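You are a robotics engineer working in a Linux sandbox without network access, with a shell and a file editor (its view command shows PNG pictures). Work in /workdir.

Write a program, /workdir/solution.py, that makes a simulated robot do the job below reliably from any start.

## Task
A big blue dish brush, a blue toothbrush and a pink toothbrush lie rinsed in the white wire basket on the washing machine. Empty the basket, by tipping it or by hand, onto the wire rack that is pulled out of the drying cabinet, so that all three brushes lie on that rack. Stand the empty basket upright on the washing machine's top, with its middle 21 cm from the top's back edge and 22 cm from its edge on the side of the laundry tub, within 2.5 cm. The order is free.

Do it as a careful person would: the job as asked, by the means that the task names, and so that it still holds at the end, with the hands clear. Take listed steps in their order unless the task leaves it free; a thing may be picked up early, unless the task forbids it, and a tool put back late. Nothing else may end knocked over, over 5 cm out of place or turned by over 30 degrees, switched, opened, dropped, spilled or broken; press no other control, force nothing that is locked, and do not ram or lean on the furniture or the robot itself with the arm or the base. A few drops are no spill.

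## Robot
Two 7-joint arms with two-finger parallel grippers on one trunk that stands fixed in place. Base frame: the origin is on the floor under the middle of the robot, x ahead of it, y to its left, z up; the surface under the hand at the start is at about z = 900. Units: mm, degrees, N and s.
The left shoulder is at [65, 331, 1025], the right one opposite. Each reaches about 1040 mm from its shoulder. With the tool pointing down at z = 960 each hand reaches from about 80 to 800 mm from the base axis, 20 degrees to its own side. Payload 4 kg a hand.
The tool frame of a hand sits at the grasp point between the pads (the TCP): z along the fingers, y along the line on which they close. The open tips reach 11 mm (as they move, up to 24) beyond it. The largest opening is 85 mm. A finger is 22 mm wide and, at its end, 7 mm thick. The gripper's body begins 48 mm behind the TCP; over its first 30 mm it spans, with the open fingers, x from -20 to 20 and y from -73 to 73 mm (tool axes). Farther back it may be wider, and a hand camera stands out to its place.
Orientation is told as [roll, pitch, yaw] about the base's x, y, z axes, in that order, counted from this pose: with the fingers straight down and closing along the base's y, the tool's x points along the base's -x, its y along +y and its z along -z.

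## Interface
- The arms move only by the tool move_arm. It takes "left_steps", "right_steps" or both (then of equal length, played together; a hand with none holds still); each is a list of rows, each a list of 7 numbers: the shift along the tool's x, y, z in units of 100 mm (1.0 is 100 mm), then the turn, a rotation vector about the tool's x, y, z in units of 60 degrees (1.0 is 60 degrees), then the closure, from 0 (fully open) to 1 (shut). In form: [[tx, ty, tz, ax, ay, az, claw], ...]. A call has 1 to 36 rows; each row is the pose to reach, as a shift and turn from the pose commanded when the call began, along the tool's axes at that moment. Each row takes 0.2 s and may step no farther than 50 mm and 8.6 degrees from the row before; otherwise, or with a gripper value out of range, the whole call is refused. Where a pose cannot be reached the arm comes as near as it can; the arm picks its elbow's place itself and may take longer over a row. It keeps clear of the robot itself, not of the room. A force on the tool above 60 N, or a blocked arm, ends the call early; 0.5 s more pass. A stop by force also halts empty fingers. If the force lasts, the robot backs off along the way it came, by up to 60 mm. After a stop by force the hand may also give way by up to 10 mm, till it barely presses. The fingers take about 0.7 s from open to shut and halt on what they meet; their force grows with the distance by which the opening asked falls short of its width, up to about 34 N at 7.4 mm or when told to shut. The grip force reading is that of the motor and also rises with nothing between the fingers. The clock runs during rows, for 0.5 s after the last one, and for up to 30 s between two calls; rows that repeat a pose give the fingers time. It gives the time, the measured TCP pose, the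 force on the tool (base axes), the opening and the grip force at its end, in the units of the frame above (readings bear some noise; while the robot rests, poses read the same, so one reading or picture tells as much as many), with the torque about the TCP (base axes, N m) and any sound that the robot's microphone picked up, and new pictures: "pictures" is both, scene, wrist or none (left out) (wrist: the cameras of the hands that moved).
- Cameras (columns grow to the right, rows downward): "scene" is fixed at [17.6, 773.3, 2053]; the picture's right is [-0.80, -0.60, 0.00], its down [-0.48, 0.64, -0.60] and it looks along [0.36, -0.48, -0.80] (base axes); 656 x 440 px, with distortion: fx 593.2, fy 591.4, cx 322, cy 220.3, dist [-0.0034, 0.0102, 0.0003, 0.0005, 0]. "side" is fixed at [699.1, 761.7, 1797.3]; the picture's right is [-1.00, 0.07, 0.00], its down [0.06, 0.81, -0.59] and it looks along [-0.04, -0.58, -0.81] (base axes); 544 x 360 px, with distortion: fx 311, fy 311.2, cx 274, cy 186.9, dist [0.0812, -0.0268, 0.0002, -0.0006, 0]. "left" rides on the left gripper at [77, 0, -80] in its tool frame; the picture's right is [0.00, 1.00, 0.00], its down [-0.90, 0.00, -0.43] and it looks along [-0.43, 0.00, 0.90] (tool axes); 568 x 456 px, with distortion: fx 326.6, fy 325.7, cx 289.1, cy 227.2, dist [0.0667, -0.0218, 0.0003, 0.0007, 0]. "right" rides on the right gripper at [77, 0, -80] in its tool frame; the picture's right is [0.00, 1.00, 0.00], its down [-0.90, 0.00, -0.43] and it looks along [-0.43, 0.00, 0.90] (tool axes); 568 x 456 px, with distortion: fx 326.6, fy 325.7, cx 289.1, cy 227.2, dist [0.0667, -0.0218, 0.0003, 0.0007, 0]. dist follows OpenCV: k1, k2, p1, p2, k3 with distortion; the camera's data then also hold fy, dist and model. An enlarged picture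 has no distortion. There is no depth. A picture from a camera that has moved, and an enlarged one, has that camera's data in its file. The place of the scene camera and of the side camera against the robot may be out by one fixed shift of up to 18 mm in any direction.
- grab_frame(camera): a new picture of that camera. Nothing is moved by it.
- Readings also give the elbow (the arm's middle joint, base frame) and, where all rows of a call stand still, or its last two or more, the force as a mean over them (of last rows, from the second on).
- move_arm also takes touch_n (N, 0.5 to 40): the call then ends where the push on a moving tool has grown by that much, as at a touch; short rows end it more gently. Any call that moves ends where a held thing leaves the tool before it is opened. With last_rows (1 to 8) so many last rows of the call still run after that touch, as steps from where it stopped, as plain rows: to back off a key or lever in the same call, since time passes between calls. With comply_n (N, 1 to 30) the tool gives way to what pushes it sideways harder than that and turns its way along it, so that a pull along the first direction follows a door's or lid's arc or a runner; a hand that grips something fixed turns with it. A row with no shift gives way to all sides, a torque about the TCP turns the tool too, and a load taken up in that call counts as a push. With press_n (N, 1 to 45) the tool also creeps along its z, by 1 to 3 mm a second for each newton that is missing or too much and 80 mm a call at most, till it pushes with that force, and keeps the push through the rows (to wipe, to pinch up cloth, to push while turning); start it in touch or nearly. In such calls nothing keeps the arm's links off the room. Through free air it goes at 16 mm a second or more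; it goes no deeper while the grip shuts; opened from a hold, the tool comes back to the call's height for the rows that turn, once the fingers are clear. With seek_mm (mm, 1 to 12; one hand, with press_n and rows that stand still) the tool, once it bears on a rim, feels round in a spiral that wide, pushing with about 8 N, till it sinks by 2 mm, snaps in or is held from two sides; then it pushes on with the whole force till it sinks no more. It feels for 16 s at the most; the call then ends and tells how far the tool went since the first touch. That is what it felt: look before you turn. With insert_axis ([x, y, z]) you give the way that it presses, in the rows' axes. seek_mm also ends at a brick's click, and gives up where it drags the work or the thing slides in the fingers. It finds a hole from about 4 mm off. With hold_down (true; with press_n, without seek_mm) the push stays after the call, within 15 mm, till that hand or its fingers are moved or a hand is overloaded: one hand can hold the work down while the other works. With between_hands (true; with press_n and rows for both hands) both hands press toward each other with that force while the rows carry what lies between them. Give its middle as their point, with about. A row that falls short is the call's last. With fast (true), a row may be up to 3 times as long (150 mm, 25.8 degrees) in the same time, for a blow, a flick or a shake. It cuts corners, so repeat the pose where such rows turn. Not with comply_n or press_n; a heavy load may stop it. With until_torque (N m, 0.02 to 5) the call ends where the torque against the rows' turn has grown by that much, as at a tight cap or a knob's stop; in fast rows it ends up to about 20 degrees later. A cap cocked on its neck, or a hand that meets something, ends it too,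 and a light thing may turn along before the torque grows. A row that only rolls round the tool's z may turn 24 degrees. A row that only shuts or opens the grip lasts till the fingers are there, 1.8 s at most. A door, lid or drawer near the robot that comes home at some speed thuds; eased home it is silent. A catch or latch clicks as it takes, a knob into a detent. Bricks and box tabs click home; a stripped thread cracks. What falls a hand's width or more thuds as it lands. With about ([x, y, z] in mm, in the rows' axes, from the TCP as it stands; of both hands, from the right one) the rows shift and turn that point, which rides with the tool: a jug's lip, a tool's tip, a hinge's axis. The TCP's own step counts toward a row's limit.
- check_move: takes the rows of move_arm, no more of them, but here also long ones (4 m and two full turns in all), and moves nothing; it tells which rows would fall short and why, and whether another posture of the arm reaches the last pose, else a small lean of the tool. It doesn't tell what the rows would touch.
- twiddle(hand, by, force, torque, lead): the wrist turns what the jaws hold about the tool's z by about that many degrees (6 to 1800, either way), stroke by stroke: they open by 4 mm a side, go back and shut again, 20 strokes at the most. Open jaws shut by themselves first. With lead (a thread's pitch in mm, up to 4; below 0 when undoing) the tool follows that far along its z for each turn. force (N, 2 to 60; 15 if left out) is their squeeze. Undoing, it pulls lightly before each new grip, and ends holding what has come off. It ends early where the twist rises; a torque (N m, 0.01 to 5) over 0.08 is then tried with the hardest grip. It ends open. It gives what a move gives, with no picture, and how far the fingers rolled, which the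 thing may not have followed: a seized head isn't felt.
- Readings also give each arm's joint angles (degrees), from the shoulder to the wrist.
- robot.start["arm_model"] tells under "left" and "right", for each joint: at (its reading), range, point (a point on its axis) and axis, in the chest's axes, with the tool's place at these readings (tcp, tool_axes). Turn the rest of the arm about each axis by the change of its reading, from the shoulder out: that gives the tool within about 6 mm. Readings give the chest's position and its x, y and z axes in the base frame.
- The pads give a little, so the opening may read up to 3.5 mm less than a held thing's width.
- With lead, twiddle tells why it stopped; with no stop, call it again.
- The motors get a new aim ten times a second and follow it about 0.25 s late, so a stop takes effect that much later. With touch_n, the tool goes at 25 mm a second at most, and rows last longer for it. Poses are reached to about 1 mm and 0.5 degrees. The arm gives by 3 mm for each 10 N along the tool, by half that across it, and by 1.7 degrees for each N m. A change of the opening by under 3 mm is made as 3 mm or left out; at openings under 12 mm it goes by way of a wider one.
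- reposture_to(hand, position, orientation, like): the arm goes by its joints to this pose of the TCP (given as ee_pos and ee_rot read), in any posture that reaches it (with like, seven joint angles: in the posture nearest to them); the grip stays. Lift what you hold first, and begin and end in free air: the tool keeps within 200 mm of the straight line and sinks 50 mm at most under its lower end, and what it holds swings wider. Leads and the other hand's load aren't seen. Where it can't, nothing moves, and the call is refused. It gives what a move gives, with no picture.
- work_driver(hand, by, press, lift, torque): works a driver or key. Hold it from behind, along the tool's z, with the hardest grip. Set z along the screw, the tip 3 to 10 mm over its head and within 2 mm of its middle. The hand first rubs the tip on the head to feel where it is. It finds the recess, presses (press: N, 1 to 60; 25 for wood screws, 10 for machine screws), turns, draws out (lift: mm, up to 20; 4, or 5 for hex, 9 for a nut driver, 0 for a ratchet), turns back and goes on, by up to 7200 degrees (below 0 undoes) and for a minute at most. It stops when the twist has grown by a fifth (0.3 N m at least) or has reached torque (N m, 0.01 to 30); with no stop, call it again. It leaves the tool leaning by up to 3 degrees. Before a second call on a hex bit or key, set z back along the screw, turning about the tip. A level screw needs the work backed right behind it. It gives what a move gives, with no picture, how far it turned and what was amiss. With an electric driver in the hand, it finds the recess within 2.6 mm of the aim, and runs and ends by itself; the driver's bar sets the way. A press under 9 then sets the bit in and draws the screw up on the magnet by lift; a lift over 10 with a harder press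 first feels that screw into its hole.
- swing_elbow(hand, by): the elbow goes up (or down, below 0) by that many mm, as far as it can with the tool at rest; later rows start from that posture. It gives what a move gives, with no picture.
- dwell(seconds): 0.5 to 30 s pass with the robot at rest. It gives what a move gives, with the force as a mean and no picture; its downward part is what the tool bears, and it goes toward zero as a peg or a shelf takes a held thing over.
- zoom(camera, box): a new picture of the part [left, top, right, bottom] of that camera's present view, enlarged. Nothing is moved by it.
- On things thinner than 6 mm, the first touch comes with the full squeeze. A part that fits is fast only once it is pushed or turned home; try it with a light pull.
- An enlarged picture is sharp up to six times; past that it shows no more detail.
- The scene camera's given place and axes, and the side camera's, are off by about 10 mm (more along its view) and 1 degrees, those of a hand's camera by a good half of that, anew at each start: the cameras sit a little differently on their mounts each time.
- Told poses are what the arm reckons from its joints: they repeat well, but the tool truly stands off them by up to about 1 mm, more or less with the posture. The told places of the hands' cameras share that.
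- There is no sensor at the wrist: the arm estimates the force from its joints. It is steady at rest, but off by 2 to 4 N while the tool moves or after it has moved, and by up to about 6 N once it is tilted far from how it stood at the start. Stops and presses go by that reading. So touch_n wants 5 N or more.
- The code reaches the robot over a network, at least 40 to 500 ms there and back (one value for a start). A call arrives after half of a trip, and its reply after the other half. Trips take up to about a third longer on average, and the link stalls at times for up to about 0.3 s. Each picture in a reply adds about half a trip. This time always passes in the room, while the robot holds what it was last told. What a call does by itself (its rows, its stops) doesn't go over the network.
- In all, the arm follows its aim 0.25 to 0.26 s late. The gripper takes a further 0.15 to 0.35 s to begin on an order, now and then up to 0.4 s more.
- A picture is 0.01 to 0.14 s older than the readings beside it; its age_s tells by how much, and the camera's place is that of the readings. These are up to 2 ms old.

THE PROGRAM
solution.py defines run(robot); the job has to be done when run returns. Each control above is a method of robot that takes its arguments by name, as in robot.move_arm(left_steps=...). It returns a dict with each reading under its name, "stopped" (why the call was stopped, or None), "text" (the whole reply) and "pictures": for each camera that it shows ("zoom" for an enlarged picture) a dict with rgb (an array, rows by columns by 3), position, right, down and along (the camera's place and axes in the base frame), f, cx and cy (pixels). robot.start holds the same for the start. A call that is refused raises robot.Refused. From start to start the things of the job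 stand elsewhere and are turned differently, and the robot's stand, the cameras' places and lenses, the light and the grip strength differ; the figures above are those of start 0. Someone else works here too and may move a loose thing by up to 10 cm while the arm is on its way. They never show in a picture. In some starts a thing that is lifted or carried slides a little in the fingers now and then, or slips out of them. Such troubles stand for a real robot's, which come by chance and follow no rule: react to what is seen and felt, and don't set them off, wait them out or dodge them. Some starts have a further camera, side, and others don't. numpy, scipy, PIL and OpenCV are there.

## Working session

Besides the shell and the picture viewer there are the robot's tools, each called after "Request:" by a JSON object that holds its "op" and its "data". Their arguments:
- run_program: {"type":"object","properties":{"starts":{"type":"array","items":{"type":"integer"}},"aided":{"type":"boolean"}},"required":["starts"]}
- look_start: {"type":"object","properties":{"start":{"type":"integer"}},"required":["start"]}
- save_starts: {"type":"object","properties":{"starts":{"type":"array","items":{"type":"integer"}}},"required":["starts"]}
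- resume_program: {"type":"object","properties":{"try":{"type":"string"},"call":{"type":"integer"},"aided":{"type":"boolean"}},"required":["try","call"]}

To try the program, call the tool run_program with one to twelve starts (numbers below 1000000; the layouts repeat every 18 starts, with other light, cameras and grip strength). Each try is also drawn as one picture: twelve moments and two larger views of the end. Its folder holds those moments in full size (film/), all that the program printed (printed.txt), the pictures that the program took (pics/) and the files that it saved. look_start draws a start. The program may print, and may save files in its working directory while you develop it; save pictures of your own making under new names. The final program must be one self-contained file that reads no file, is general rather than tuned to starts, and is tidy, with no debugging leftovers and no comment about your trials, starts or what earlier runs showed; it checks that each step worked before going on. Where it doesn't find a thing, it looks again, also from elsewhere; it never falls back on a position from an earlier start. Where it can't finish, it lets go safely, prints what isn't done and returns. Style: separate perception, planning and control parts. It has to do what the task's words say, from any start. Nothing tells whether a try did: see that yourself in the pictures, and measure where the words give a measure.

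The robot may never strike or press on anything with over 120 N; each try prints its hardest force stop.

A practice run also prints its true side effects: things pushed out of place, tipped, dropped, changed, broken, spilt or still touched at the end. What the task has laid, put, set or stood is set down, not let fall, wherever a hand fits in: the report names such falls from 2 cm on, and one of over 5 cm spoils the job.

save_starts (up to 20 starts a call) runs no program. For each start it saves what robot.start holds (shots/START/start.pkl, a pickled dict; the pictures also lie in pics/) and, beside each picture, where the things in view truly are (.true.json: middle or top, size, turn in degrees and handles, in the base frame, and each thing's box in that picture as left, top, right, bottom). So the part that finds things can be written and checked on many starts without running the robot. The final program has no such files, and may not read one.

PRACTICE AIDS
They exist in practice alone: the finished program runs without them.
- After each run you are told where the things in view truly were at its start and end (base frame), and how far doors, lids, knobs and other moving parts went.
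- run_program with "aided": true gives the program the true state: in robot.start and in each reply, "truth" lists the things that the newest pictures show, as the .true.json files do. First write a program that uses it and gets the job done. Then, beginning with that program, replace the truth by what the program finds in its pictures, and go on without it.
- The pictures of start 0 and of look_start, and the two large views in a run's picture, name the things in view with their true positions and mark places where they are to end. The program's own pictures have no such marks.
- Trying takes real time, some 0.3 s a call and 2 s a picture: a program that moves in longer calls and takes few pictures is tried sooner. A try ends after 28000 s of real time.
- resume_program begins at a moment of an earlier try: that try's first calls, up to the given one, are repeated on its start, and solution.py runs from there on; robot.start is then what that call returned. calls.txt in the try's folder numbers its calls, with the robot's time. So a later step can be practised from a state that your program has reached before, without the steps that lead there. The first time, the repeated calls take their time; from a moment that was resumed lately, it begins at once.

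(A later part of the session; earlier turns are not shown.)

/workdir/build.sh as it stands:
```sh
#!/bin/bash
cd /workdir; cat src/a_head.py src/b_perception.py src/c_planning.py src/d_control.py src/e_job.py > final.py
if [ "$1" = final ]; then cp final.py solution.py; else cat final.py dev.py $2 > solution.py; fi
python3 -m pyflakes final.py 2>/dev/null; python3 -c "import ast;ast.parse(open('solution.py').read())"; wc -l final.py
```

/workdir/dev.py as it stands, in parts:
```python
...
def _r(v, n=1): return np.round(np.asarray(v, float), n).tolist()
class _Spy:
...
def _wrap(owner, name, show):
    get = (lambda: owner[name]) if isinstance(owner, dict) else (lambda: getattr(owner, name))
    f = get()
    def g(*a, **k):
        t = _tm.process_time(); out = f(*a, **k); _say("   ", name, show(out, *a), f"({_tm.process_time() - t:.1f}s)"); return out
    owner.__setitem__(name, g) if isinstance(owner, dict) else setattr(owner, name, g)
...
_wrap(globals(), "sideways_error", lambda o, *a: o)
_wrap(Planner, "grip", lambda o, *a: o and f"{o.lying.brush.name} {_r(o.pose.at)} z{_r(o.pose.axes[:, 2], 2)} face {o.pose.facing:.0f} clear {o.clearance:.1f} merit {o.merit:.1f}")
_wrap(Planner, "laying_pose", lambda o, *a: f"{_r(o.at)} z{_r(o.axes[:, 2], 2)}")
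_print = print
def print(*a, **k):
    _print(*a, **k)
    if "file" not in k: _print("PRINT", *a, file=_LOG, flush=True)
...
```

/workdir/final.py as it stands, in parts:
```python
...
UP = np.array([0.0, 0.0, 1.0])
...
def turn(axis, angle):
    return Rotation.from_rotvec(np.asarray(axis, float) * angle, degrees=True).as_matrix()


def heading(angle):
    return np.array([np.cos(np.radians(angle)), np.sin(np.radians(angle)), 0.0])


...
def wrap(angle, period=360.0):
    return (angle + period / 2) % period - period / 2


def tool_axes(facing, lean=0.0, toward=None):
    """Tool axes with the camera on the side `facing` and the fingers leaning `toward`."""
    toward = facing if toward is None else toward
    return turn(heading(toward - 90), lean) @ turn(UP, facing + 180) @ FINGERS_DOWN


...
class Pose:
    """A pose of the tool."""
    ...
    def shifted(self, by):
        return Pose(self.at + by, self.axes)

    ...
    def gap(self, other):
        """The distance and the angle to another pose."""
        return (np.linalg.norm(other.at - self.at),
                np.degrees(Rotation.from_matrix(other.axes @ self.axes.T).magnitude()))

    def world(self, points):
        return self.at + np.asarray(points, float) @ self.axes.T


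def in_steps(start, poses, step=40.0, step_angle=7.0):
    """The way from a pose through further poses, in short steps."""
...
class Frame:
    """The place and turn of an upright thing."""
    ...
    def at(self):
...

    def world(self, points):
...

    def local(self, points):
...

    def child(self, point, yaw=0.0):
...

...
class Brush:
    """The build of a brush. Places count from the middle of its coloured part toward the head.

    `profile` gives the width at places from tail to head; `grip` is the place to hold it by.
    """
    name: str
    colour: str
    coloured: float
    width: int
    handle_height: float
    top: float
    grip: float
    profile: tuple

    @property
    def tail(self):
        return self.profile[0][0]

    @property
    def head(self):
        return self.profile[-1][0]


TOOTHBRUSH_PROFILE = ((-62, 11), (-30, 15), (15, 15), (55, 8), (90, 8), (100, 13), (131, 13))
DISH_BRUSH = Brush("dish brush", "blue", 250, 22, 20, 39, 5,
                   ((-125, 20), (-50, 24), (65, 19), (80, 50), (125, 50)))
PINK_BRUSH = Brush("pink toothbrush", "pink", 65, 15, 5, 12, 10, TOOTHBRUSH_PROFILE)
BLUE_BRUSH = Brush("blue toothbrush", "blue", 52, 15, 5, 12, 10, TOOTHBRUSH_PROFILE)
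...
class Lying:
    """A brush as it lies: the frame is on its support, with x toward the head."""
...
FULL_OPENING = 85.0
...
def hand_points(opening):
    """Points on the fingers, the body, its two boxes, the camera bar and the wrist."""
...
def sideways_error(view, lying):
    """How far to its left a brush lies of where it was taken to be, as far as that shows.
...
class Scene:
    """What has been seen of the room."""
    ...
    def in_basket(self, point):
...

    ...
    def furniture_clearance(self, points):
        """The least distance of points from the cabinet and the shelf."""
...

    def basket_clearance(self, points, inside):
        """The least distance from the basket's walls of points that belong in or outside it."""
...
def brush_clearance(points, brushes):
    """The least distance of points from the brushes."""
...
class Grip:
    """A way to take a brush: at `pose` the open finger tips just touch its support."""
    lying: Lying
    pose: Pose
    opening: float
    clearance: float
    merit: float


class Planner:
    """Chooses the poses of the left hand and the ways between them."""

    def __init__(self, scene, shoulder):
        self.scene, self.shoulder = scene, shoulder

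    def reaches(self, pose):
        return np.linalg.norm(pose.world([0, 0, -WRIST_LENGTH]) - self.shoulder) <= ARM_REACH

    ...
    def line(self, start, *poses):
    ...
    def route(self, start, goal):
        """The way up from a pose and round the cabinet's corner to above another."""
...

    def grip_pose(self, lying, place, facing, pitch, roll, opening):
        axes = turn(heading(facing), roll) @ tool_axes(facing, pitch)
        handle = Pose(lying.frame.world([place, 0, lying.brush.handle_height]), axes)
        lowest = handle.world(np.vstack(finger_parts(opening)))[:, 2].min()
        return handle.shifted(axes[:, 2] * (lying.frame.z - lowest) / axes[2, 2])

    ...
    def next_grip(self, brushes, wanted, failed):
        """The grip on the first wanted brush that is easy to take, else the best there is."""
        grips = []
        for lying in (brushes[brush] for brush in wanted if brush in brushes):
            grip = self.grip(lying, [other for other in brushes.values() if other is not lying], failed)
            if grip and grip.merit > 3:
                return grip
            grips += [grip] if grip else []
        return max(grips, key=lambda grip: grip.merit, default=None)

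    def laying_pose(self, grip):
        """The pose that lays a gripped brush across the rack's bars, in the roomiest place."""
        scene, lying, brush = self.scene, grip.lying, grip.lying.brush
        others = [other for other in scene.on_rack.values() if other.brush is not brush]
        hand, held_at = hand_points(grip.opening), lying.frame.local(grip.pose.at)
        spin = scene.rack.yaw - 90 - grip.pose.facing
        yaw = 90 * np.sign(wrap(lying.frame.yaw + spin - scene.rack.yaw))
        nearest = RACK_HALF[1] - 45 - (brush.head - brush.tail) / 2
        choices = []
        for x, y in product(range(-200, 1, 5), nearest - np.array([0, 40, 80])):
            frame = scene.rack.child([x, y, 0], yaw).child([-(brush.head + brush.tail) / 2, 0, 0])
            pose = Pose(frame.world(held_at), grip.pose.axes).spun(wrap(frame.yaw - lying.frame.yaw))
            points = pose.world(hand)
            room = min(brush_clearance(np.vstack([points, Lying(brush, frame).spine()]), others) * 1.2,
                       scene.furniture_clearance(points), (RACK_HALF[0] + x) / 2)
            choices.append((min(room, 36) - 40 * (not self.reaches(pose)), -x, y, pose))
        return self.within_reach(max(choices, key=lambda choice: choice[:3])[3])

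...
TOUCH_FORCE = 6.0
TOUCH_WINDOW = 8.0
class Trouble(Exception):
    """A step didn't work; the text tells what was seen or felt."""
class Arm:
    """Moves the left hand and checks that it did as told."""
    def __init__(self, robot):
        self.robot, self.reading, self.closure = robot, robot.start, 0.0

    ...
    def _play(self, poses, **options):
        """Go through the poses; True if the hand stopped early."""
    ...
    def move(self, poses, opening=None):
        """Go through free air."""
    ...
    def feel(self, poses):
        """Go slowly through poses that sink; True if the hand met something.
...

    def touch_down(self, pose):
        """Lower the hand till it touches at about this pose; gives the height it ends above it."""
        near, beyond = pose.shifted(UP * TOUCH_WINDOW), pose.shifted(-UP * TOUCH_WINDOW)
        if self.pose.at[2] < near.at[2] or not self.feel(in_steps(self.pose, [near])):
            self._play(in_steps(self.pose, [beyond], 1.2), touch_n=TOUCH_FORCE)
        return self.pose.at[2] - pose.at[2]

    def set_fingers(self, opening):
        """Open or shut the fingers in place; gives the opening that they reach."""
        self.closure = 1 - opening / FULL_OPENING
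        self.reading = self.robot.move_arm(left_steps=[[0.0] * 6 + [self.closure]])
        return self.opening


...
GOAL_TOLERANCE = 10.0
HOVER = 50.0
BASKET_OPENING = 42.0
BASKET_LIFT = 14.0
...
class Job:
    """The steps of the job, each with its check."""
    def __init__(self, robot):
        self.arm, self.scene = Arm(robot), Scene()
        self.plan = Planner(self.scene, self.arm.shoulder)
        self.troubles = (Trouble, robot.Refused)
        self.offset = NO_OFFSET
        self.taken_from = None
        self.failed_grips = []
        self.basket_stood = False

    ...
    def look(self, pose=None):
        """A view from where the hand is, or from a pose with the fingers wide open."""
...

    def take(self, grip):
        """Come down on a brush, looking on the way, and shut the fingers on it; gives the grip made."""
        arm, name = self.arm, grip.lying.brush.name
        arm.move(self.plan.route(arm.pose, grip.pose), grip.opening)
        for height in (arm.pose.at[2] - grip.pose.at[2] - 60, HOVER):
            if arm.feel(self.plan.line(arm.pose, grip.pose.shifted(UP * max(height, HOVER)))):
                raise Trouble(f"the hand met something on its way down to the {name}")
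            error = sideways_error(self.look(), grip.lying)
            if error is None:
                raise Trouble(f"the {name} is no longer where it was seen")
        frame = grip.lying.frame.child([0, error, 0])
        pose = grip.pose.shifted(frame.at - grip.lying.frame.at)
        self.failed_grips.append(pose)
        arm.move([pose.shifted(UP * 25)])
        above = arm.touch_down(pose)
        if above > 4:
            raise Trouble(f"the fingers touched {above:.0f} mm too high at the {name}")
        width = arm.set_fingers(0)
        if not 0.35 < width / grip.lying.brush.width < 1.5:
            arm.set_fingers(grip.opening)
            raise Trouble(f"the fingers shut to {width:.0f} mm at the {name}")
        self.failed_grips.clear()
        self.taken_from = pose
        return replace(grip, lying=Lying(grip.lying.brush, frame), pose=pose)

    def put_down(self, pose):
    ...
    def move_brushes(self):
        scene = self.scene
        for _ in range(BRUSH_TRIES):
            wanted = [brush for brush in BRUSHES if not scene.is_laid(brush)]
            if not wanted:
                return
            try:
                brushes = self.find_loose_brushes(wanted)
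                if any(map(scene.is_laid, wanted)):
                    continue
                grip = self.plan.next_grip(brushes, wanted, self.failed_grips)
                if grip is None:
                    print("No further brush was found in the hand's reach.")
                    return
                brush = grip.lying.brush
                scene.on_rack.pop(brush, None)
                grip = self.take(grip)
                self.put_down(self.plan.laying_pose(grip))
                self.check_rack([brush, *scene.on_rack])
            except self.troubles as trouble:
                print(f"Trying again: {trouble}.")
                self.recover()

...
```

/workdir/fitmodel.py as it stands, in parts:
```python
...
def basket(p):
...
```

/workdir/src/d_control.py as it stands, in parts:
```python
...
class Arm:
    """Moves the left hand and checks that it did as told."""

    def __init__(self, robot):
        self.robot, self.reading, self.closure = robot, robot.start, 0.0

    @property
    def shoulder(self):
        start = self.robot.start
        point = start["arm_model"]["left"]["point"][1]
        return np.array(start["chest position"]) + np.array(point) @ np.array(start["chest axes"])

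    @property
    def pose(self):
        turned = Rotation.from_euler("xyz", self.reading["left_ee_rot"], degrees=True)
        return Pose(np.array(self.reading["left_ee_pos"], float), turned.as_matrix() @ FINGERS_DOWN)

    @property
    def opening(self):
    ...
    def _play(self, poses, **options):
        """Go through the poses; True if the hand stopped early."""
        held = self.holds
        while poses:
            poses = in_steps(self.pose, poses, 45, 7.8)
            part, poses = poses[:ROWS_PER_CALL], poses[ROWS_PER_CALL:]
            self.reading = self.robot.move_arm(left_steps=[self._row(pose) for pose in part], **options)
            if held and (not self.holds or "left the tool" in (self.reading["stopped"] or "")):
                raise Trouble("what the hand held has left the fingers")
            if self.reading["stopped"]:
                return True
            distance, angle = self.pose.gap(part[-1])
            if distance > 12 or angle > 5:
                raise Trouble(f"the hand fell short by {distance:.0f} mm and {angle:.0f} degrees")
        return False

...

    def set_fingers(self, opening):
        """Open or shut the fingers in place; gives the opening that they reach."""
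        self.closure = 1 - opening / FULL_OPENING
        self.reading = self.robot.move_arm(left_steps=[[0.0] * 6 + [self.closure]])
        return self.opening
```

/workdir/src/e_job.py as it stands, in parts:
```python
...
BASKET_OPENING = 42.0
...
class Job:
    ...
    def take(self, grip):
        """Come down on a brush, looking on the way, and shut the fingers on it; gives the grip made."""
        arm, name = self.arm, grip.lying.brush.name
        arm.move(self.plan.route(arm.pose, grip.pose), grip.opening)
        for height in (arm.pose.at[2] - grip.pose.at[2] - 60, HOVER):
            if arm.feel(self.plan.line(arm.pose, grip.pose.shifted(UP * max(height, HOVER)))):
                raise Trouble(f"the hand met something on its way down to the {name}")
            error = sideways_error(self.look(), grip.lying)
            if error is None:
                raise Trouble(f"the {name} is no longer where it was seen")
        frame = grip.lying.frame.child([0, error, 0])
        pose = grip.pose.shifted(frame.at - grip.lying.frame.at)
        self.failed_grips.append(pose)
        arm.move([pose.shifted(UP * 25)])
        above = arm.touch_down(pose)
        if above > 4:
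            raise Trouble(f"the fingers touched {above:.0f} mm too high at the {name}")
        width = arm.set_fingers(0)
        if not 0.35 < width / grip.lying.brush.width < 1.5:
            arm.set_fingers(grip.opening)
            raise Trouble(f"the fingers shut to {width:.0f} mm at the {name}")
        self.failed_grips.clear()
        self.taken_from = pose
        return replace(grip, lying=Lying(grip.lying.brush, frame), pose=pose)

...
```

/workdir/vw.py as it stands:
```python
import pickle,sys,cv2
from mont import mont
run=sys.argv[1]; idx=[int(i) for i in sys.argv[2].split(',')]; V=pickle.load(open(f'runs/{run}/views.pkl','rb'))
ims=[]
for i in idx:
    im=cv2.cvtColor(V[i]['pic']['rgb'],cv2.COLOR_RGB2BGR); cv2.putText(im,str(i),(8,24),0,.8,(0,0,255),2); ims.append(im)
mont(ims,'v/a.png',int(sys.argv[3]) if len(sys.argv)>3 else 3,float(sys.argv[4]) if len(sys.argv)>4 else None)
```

```bash
cd /workdir
python3 - <<'E'
s=open('src/a_head.py').read()
s=s.replace('''    `profile` gives the width at places from tail to head; `grip` is the place to hold it by.
''','''    `profile` gives the width at places from tail to head; `grip` is the place to hold it by, and
    `most_roll` how far the hand may lean to the side there while both fingers still catch it.
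''').replace("    grip: float\n","    grip: float\n    most_roll: int\n")
s=s.replace('22, 20, 39, 5,','22, 20, 39, 5, 21,').replace("15, 5, 12, 10, TOOTH","15, 5, 12, 10, 9, TOOTH")
open('src/a_head.py','w').write(s)

s=open('src/c_planning.py').read()
a=s.index('    def grip_pose('); b=s.index('    def laying_pose(')
s=s[:a]+'''    def attitudes(self, lying, rolls):
        """The pitch, roll and tool axes of hands that stand astride a brush."""
        facings = [f for f in wrap(lying.frame.yaw + np.array([0, 180])) if -125 < f < 100]
        return [(pitch, roll, turn(heading(facing), roll) @ tool_axes(facing, pitch))
                for facing, pitch, roll in product(facings, range(-15, 26, 5), rolls)]

    def has_room(self, pose, hand):
        return self.reaches(pose) and self.scene.furniture_clearance(pose.world(hand)) > 12

    def grip(self, lying, others, failed):
        """The best grip on a brush, away from those that failed; None if the hand has no room."""
        brush, scene = lying.brush, self.scene
        opening = brush.width * 1.2 + 9
        hand, inside = hand_points(opening), scene.in_basket(lying.frame.at)
        grips = []
        for pitch, roll, axes in self.attitudes(lying, range(-brush.most_roll, brush.most_roll + 1, 3)):
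            back = axes[:, 2] * (brush.handle_height + (hand @ axes[2]).min()) / -axes[2, 2]
            for shift in range(-30, 31, 10):
                pose = Pose(lying.frame.world([brush.grip + shift, 0, brush.handle_height]) + back, axes)
                points = pose.world(hand)
                wall = scene.basket_clearance(points, inside)
                if wall < 0 or not self.has_room(pose, hand):
                    continue
                merit = (min(wall, 6) + min(brush_clearance(points, others), 4) - 0.25 * abs(roll)
                         - 0.15 * abs(pitch) - 0.08 * abs(shift)
                         - 4 * sum(pose.gap(old)[0] < 8 for old in failed))
                grips.append(Grip(lying, pose, opening, merit))
        return max(grips, key=lambda grip: grip.merit, default=None)

    def next_grip(self, brushes, wanted, failed):
        """The grip on the first wanted brush that is easy to take, else the best there is."""
        grips = []
        for lying in (brushes[brush] for brush in wanted if brush in brushes):
            grip = self.grip(lying, [other for other in brushes.values() if other is not lying], failed)
            if grip and grip.merit > 3:
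                return grip
            grips += [grip] if grip else []
        return max(grips, key=lambda grip: grip.merit, default=None)

    def drag(self, lying, failed):
        """How the shut fingers can draw a brush off the basket's wall; None if they have no room.

        Their lowest edge comes down behind the brush, or on its back where the gap is too narrow.
        """
        brush, scene, hand = lying.brush, self.scene, hand_points(0)
        to_middle = lying.frame.local(scene.basket.at)[1]
        inward = heading(lying.frame.yaw + 90) * np.sign(to_middle)
        balance, drags = (brush.head + brush.tail) / 2, []
        for pitch, roll, axes in self.attitudes(lying, range(-36, 37, 3)):
            heights = hand @ axes[2]
            edge = axes @ hand[heights < heights.min() + 0.5].mean(0)
            for shift in range(-45, 46, 15):
                pose = Pose(lying.frame.world([balance + shift, 0, 0]) - edge, axes)
                enough = brush.width / 2 + 3 + brush.handle_height * np.tan(np.radians(abs(roll) + 10))
                behind = min(scene.basket_clearance(pose.world(hand), True) - 1, enough)
                pose = pose.shifted(-inward * behind)
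                if behind < -brush.width / 2 or not self.has_room(pose, hand):
                    continue
                merit = (behind - enough - 0.1 * (abs(roll) + abs(pitch) + abs(shift))
                         - 3 * sum(pose.gap(old)[0] < 8 for old in failed))
                way = np.clip(abs(to_middle) - 15, 25, 75)
                drags.append(Drag(lying, pose, inward * way, merit))
        return max(drags, key=lambda drag: drag.merit, default=None)

'''+s[b:]
s=s.replace('''    clearance: float
    merit: float
''','''    merit: float


@dataclass(frozen=True)
class Drag:
    """A way to draw a brush along: at `pose` the shut finger tips would just touch its support."""
    lying: Lying
    pose: Pose
    way: np.ndarray
    merit: float
''')
open('src/c_planning.py','w').write(s)

s=open('src/d_control.py').read()
a=s.index('    def touch_down('); b=s.index('    def set_fingers(')
s=s[:a]+'''    def touch_down(self, pose, window=TOUCH_WINDOW):
        """Lower the hand till it touches at about this pose; gives the height it ends above it."""
        near, beyond = pose.shifted(UP * window), pose.shifted(-UP * TOUCH_WINDOW)
        if self.pose.at[2] < near.at[2] or not self.feel(in_steps(self.pose, [near])):
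            self._play(in_steps(self.pose, [beyond], 1.2), touch_n=TOUCH_FORCE)
        return self.pose.at[2] - pose.at[2]

'''+s[b:]
s=s.replace("self.robot, self.reading, self.closure = robot, robot.start, 0.0","self.robot, self.reading, self.closure = robot, robot.start, 0.0")
open('src/d_control.py','w').write(s)

s=open('src/e_job.py').read()
a=s.index('    def take(self, grip):'); b=s.index('        above = arm.touch_down(pose)\n        if above > 4')
s=s[:a]+'''    def come_down(self, plan, opening):
        """Bring the hand down to just over a brush, looking on the way; gives the plan corrected."""
        arm, lying, name = self.arm, plan.lying, plan.lying.brush.name
        arm.move(self.plan.route(arm.pose, plan.pose), opening)
        for height in (arm.pose.at[2] - plan.pose.at[2] - 60, HOVER):
            if arm.feel(self.plan.line(arm.pose, plan.pose.shifted(UP * max(height, HOVER)))):
                self.failed.append(plan.pose)
                raise Trouble(f"the hand met something on its way down to the {name}")
            error = sideways_error(self.look(), lying)
            if error is None:
                raise Trouble(f"the {name} is no longer where it was seen")
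        frame = lying.frame.child([0, error, 0])
        pose = plan.pose.shifted(frame.at - lying.frame.at)
        self.failed.append(pose)
        arm.move([pose.shifted(UP * (HOVER - 10))])
        return replace(plan, lying=Lying(lying.brush, frame), pose=pose)

    def draw_off_wall(self, drag):
        """Draw a brush toward the basket's middle, from behind it or bearing lightly on its back."""
        arm = self.arm
        drag = self.come_down(drag, 0)
        on_its_back = arm.touch_down(drag.pose, drag.lying.brush.top + 4) > 3
        start = arm.pose.shifted(UP * (-DRAG_PRESS if on_its_back else 2))
        arm.move(in_steps(arm.pose, [start, start.shifted(drag.way)], 5))

    def take(self, grip):
        """Shut the fingers on a brush; gives the grip as it was made."""
        grip = self.come_down(grip, grip.opening)
        arm, pose, name = self.arm, grip.pose, grip.lying.brush.name
'''+s[b:]
s=s.replace("        return replace(grip, lying=Lying(grip.lying.brush, frame), pose=pose)\n","        return grip\n")
s=s.replace("failed_grips","failed")
s=s.replace("HOVER = 50.0\n","HOVER = 55.0\nDRAG_PRESS = 1.5\n")
s=s.replace('''                if grip is None:
                    print("No further brush was found in the hand's reach.")
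                    return
''','''                if grip is None:
                    drags = [self.plan.drag(brushes[brush], self.failed) for brush in wanted
                             if brush in brushes and scene.in_basket(brushes[brush].frame.at)]
                    if any(drags):
                        self.draw_off_wall(next(filter(None, drags)))
                        continue
                    print("No further brush was found in the hand's reach.")
                    return
''')
open('src/e_job.py','w').write(s)
s=open('dev.py').read()
s=s.replace(" clear {o.clearance:.1f}","")
s=s.replace('_wrap(Planner, "laying_pose"','_wrap(Planner, "drag", lambda o, *a: o and f"{o.lying.brush.name} {_r(o.pose.at)} z{_r(o.pose.axes[:, 2], 2)} way {_r(o.way)} merit {o.merit:.1f}")\n_wrap(Planner, "laying_pose"')
open('dev.py','w').write(s)
E
cat > x1.py <<'E'

Arm.shoulder = np.array([65.4, 330.9, 1024.9])
def run(robot):
    job = Job(_Spy(robot)); sc = job.scene
    sc.washer, sc.rack, sc.basket = Frame(826, 299, 850, .3), Frame(470.4, -287, 903.2, .4), Frame(727, 360, 850, .4)
    job.offset = np.array([-6.1, -1.9, 5.9, 0.4, 0.3, 0.2])
    sc.on_rack = {DISH_BRUSH: Lying(DISH_BRUSH, Frame(298, -221.6, 903, -90)), BLUE_BRUSH: Lying(BLUE_BRUSH, Frame(391, -239, 903, 92))}
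    globals()["BRUSH_TRIES"] = 4
    try: job.move_brushes()
    finally: _pk.dump(_VIEWS, open("views.pkl", "wb"))
E
./build.sh dev x1.py; python3 - <<'E'
import time
exec(open('/workdir/final.py').read())
sc=Scene(Frame(825,300,850,0),Frame(470,-285,900,0),Frame(727,360,850,0)); P=Planner(sc,np.array([65.4,330.9,1024.9]))
for k in (DISH_BRUSH,PINK_BRUSH):
  for y in (0,45,55,65,75,85,89,-89):
    l=Lying(k,Frame(727,360+y,856,0)); t=time.time(); g=P.grip(l,[],[]); d=P.drag(l,[])
    print(k.name,y,g and (g.pose.at.round(1),g.pose.axes[:,2].round(2),round(g.merit,1)),'|',d and (d.pose.at.round(1),d.pose.axes[:,2].round(2),round(d.merit,1)),round(time.time()-t,1))
E
```

```text
1234 final.py
dish brush 0 (array([732. , 360. , 878.6]), array([ 0.,  0., -1.]), 10.0) | (array([727. , 360. , 879.8]), array([ 0.,  0., -1.]), np.float64(0.0)) 1.1
dish brush 45 (array([732. , 402.8, 884.2]), array([ 0.  ,  0.26, -0.97]), 6.2) | (array([718.1, 428. , 881.4]), array([-0.09,  0.41, -0.91]), np.float64(-3.8)) 0.9
dish brush 55 (array([732. , 411.2, 885.9]), array([ 0.  ,  0.36, -0.93]), 4.8) | (array([727. , 434.7, 880.4]), array([ 0.  ,  0.45, -0.89]), np.float64(-7.5)) 0.8
dish brush 65 None | (array([727. , 437.5, 880.1]), array([ 0.  ,  0.5 , -0.87]), np.float64(-15.4)) 0.8
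dish brush 75 None | (array([727. , 437.5, 880.1]), array([ 0.  ,  0.5 , -0.87]), np.float64(-25.4)) 0.8
dish brush 85 None | (array([727. , 437.5, 880.1]), array([ 0.  ,  0.5 , -0.87]), np.float64(-35.4)) 0.7
dish brush 89 None | (array([727. , 437.5, 880.1]), array([ 0.  ,  0.5 , -0.87]), np.float64(-39.4)) 0.7
dish brush -89 None | (array([727. , 282.5, 880.1]), array([ 0.  , -0.5 , -0.87]), np.float64(-39.4)) 0.7
pink toothbrush 0 (array([737. , 360. , 879.4]), array([ 0.,  0., -1.]), 10.0) | (array([770.4, 360. , 880.6]), array([ 0.09,  0.  , -1.  ]), np.float64(-0.5)) 0.6
pink toothbrush 45 (array([737. , 401.6, 882.3]), array([ 0.  ,  0.16, -0.99]), np.float64(4.9)) | (array([770.4, 417.2, 881.6]), array([ 0.09,  0.31, -0.95]), np.float64(-2.3)) 0.5
pink toothbrush 55 None | (array([770.4, 425.2, 881.4]), array([ 0.09,  0.41, -0.91]), np.float64(-2.9)) 0.5
pink toothbrush 65 None | (array([770.4, 433.4, 880.8]), array([ 0.09,  0.5 , -0.86]), np.float64(-3.5)) 0.5
pink toothbrush 75 None | (array([770.4, 437.1, 880.8]), array([ 0.09,  0.5 , -0.86]), np.float64(-9.8)) 0.5
pink toothbrush 85 None | (array([770.4, 437.1, 880.8]), array([ 0.09,  0.5 , -0.86]), np.float64(-19.8)) 0.5
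pink toothbrush 89 None | (array([770.4, 437.1, 880.8]), array([ 0.09,  0.5 , -0.86]), np.float64(-23.8)) 0.4
pink toothbrush -89 None | (array([770.4, 282.9, 880.8]), array([ 0.09, -0.5 , -0.86]), np.float64(-23.8)) 0.4
```

Request:
{"op": "resume_program", "data": {"try": "007_start18", "call": 64}}

```text
start 18: the program ran to its end; ended at 209 s after 17 calls; force stops 0; side effects: none; picture: runs/009_start18/film.png
truly, at the start (base frame, mm): dish brush middle [727.0, 396.0, 876.0], turned 0.0 degrees; top of the middle drying rack top [470.0, -285.0, 900.0], turned -90.0 degrees; toothbrush middle [697.0, 331.0, 864.0], turned 0.0 degrees; toothbrush middle [767.0, 356.0, 864.0], turned 0.0 degrees; freezer basket middle [727.0, 361.0, 935.0], turned -90.0 degrees; washing machine top top [825.0, 300.0, 850.0], turned -90.0 degrees; middle drying rack middle [470.0, -285.0, 896.0], slid to 360.0 (shut 0.0, open 360.0); washing machine start button middle [544.0, 45.0, 760.0], slid to -0.0 (shut 0.0, open 2.0); washing machine power button middle [544.0, 150.0, 760.0], slid to -0.0 (shut 0.0, open 2.0)
truly, at the end (base frame, mm): dish brush middle [298.0, -219.0, 920.0], turned -90.0 degrees; top of the middle drying rack top [470.0, -285.0, 900.0], turned -90.0 degrees; toothbrush middle [784.0, 289.0, 864.0], turned 11.0 degrees; toothbrush middle [731.0, 355.0, 864.0], turned 1.0 degrees; freezer basket middle [727.0, 361.0, 935.0], turned -90.0 degrees; washing machine top top [825.0, 300.0, 850.0], turned -90.0 degrees; laundry tablet middle [957.0, 259.0, 1389.0], turned -78.0 degrees; laundry tablet middle [949.0, 173.0, 1389.0], turned -85.0 degrees; laundry tablet middle [1060.0, 259.0, 1389.0], turned -101.0 degrees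; laundry tablet middle [1044.0, 172.0, 1389.0], turned -80.0 degrees; washing machine program dial middle [536.0, 305.0, 776.0], turned to 0.0 degrees (shut 0.0, open 315.0); washing machine soap drawer middle [627.0, 486.0, 770.0], slid to 0.0 (shut 0.0, open 200.0); folded hand towel middle [1020.0, 535.0, 1407.0], turned -90.0 degrees
truly, parts that move: middle drying rack slides from 0 (shut) to 360 (open) mm: 360 at the start, 360 to 360 on the way, 360 at the end; washing machine start button slides from 0 (shut) to 2 (open) mm: -0 at the start, -0 to -0 on the way, -0 at the end; washing machine power button slides from 0 (shut) to 2 (open) mm: -0 at the start, -0 to -0 on the way, -0 at the end; washing machine program dial turns from 0 (shut) to 315 (open) degrees: 0 at the start, 0 to 0 on the way, 0 at the end; washing machine soap drawer slides from 0 (shut) to 200 (open) mm: 0 at the start, 0 to 0 on the way, 0 at the end
Trying again: what the hand held has left the fingers.
Trying again: what the hand held has left the fingers.
Trying again: what the hand held has left the fingers.
Trying again: what the hand held has left the fingers.
```

```bash
cd /workdir; d=$(ls -d runs/* | tail -1); echo $d; cut -c1-190 $d/dev.txt | sed 's/ q \[[^]]*\]//'
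```

```text
runs/009_start18
1 move 21  t 170.4 [593.2, 277.5, 1131.9] [0.8, 25.3, -168.0] w 85.3 F [0.0, 1.1, 0.0] 
2 move 3  t 171.6 [666.9, 360.1, 1149.3] [0.0, 24.8, -179.8] w 85.3 F [0.1, 0.3, -0.3] 
3 picture 0
    find_outline B [727.0, 360.0, 854.0] 0.4 s0.90 v0.88 [-6.1, -1.9, 5.9, 0.4, 0.3, 0.2] (1.0s)
    find_brushes pink [754.2, 278.1, 856.0] 14.4 | blue [698.7, 351.9, 856.0] 2.3 (0.8s)
    grip None (0.1s)
    drag pink toothbrush [809.7, 287.8, 881.1] z[0.3, -0.48, -0.83] way [-17.7, 68.9, 0.0] merit -8.6 (0.4s)
4 move 7  t 177.4 [810.3, 288.0, 1110.1] [36.5, 15.6, -159.6] w 0.0 F [0.4, 0.6, -1.8] 
PRINT Trying again: what the hand held has left the fingers.
5 move 1  t 179.0 [810.7, 288.5, 1109.9] [36.8, 16.4, -159.2] w 0.0 F [-0.5, 0.1, -0.6] 
6 move 7  t 182.2 [666.6, 359.5, 1151.0] [0.0, 25.1, -180.0] w 85.3 F [0.9, -0.9, 1.0] 
7 picture 1
    find_outline B [726.8, 360.1, 853.7] 0.5 s0.94 v0.89 [-6.1, -1.9, 5.9, 0.4, 0.3, 0.2] (1.2s)
    find_brushes pink [754.4, 278.7, 856.0] 13.7 | blue [699.7, 352.3, 856.0] 2.4 (0.9s)
    grip None (0.1s)
    drag pink toothbrush [810.1, 287.5, 881.1] z[0.3, -0.48, -0.83] way [-16.8, 68.6, 0.0] merit -8.4 (0.4s)
8 move 7  t 188.2 [810.6, 288.0, 1109.3] [36.6, 15.9, -159.9] w 0.0 F [1.1, -1.0, -0.1] 
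PRINT Trying again: what the hand held has left the fingers.
9 move 1  t 189.0 [810.6, 288.7, 1109.1] [36.7, 16.0, -159.8] w 0.0 F [0.8, -1.2, 0.4] 
10 move 7  t 192.2 [666.6, 359.9, 1150.7] [0.2, 25.2, -179.6] w 85.3 F [2.0, -0.3, 0.6] 
11 picture 2
    find_outline B [726.7, 360.0, 854.0] 0.4 s0.92 v0.89 [-6.1, -1.9, 5.9, 0.4, 0.3, 0.2] (1.1s)
    find_brushes pink [754.5, 278.6, 856.0] 13.7 | blue [698.2, 352.0, 856.0] 2.1 (1.0s)
    grip None (0.1s)
    drag pink toothbrush [810.2, 287.4, 881.1] z[0.3, -0.48, -0.83] way [-16.8, 68.7, 0.0] merit -8.3 (0.5s)
12 move 7  t 198.4 [809.9, 287.2, 1109.4] [36.6, 15.8, -160.0] w 0.0 F [0.4, -0.7, -1.2] 
PRINT Trying again: what the hand held has left the fingers.
13 move 1  t 199.3 [809.9, 287.5, 1109.4] [36.6, 15.9, -159.9] w 0.0 F [0.0, -0.3, -1.1] 
14 move 7  t 202.1 [667.0, 360.4, 1149.6] [0.1, 25.1, 179.9] w 85.3 F [1.2, 1.0, 0.0] 
15 picture 3
    find_outline B [726.7, 360.0, 854.0] 0.4 s0.93 v0.89 [-6.1, -1.9, 5.9, 0.4, 0.3, 0.2] (1.1s)
    find_brushes pink [754.4, 278.5, 856.0] 13.7 | blue [699.2, 352.1, 856.0] 2.4 (1.0s)
    grip None (0.1s)
    drag pink toothbrush [810.2, 287.1, 881.1] z[0.3, -0.48, -0.83] way [-16.8, 68.7, 0.0] merit -8.2 (0.5s)
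16 move 7  t 208.3 [810.9, 287.4, 1109.7] [36.6, 16.0, -159.9] w 0.0 F [0.4, 0.7, -1.2] 
PRINT Trying again: what the hand held has left the fingers.
17 move 1  t 209.1 [810.8, 288.0, 1110.7] [36.7, 16.2, -159.9] w 0.0 F [0.2, 0.9, -1.2] 
```

```bash
cd /workdir; ls runs/009_start18 runs/009_start18/film; head -30 runs/009_start18/calls.txt; cat runs/009_start18/printed.txt | head
```

```text
runs/009_start18:
calls.txt
dev.txt
film
film.png
pics
printed.txt
solution.py
views.pkl

runs/009_start18/film:
00_110s.png
01_117s.png
02_126s.png
03_135s.png
04_144s.png
05_154s.png
06_165s.png
07_177s.png
08_188s.png
09_198s.png
10_209s.png
11_209s.png
1 3.0 s reposture_to
2 11.6 s reposture_to
3 11.7 s grab_frame
4 18.2 s move_arm
5 18.4 s grab_frame
6 21.9 s move_arm
7 22.1 s grab_frame
8 27.0 s move_arm
9 27.1 s grab_frame
10 35.7 s move_arm
11 37.7 s move_arm
12 37.8 s grab_frame
13 43.6 s move_arm
14 43.7 s grab_frame
15 49.4 s move_arm
16 52.5 s move_arm
17 52.6 s grab_frame
18 58.2 s move_arm
19 58.3 s grab_frame
20 59.4 s move_arm
21 60.8 s move_arm
22 63.6 s move_arm
23 65.0 s move_arm
24 70.0 s move_arm
25 73.0 s move_arm
26 76.7 s move_arm
27 78.0 s move_arm
28 81.2 s move_arm
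29 82.7 s move_arm
30 85.1 s move_arm
Trying again: what the hand held has left the fingers.
Trying again: what the hand held has left the fingers.
Trying again: what the hand held has left the fingers.
Trying again: what the hand held has left the fingers.
```

View /workdir/runs/009_start18/film.png

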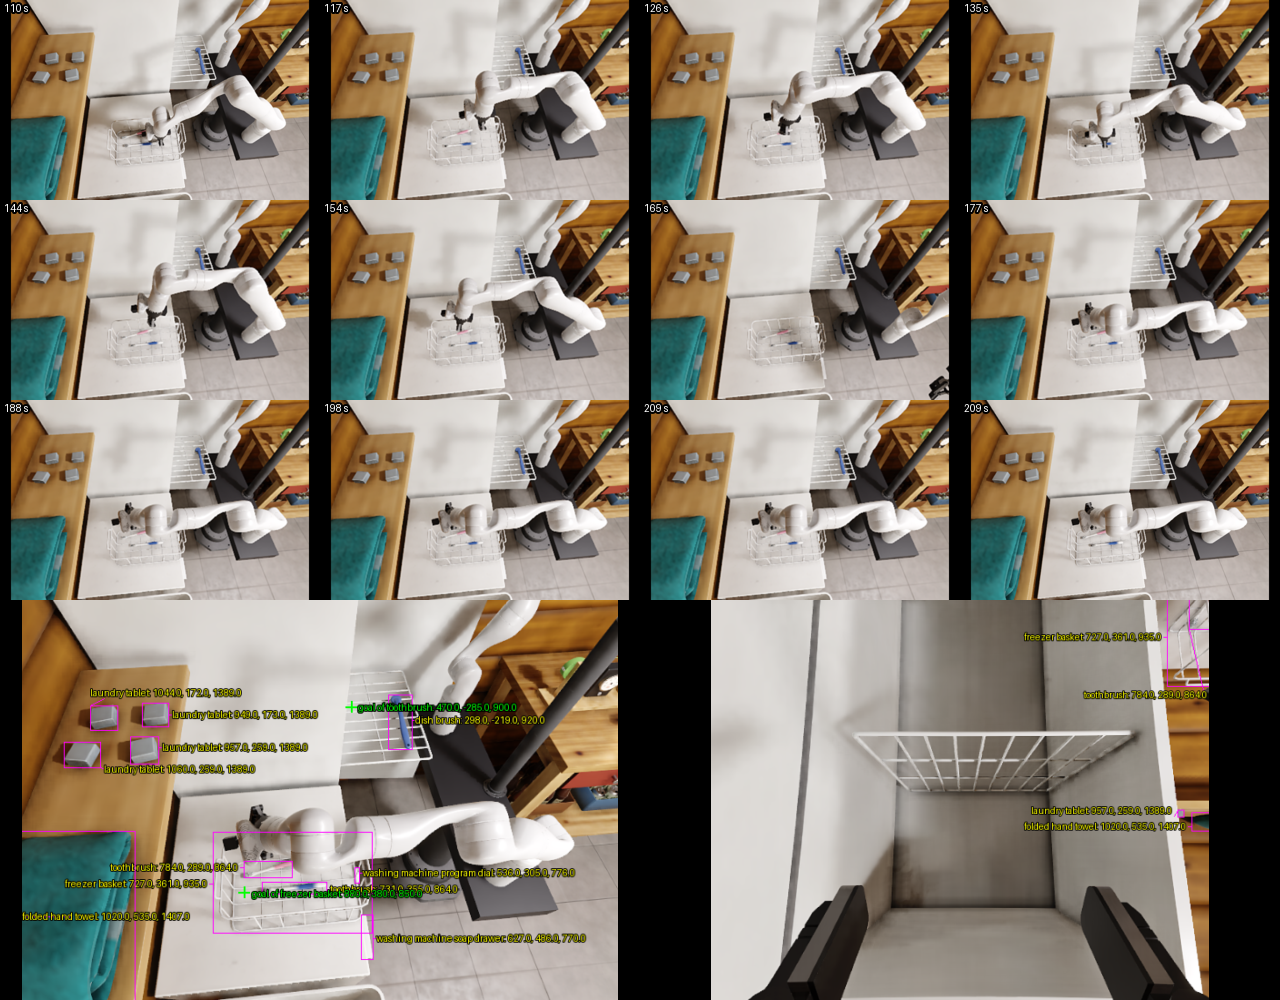

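```bash
cd /workdir; python3 - <<'E'
s=open('src/d_control.py').read()
s=s.replace("self.robot, self.reading, self.closure = robot, robot.start, 0.0","self.robot, self.reading = robot, robot.start\n        self.closure, self.holds = 0.0, False")
s=s.replace('''    @property
    def holds(self):
        return self.closure == 1 and self.opening > 1.5

''','')
s=s.replace('''        held = self.holds
''','').replace('''            if held and (not self.holds or "left the tool" in (self.reading["stopped"] or "")):
''','''            if self.holds and (self.opening < 1.5 or "left the tool" in (self.reading["stopped"] or "")):
                self.holds = False
''')
s=s[:s.index('    def set_fingers(')]+'''    def set_fingers(self, opening):
        self.closure, self.holds = 1 - opening / FULL_OPENING, False
        self.reading = self.robot.move_arm(left_steps=[[0.0] * 6 + [self.closure]])

    def grasp(self, least, most, name):
        """Shut the fingers on a thing whose width lies between two bounds, or open them again."""
        opening = self.opening
        self.set_fingers(0)
        width = self.opening
        if not least < width < most:
            self.set_fingers(opening)
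            raise Trouble(f"the fingers shut to {width:.0f} mm at the {name}")
        self.holds = True
'''
open('src/d_control.py','w').write(s)
s=open('src/e_job.py').read()
s=s.replace('''        width = arm.set_fingers(0)
        if not 0.35 < width / grip.lying.brush.width < 1.5:
            arm.set_fingers(grip.opening)
            raise Trouble(f"the fingers shut to {width:.0f} mm at the {name}")
''','''        arm.grasp(0.35 * grip.lying.brush.width, 1.5 * grip.lying.brush.width, name)
''').replace('''        width = arm.set_fingers(0)
        if not 1.5 < width < 14:
            arm.set_fingers(BASKET_OPENING)
            raise Trouble(f"the fingers shut to {width:.0f} mm at the rim")
''','''        arm.grasp(1.5, 14, "basket's rim")
''')
open('src/e_job.py','w').write(s)
E
./build.sh dev
```

```text
1233 final.py
```

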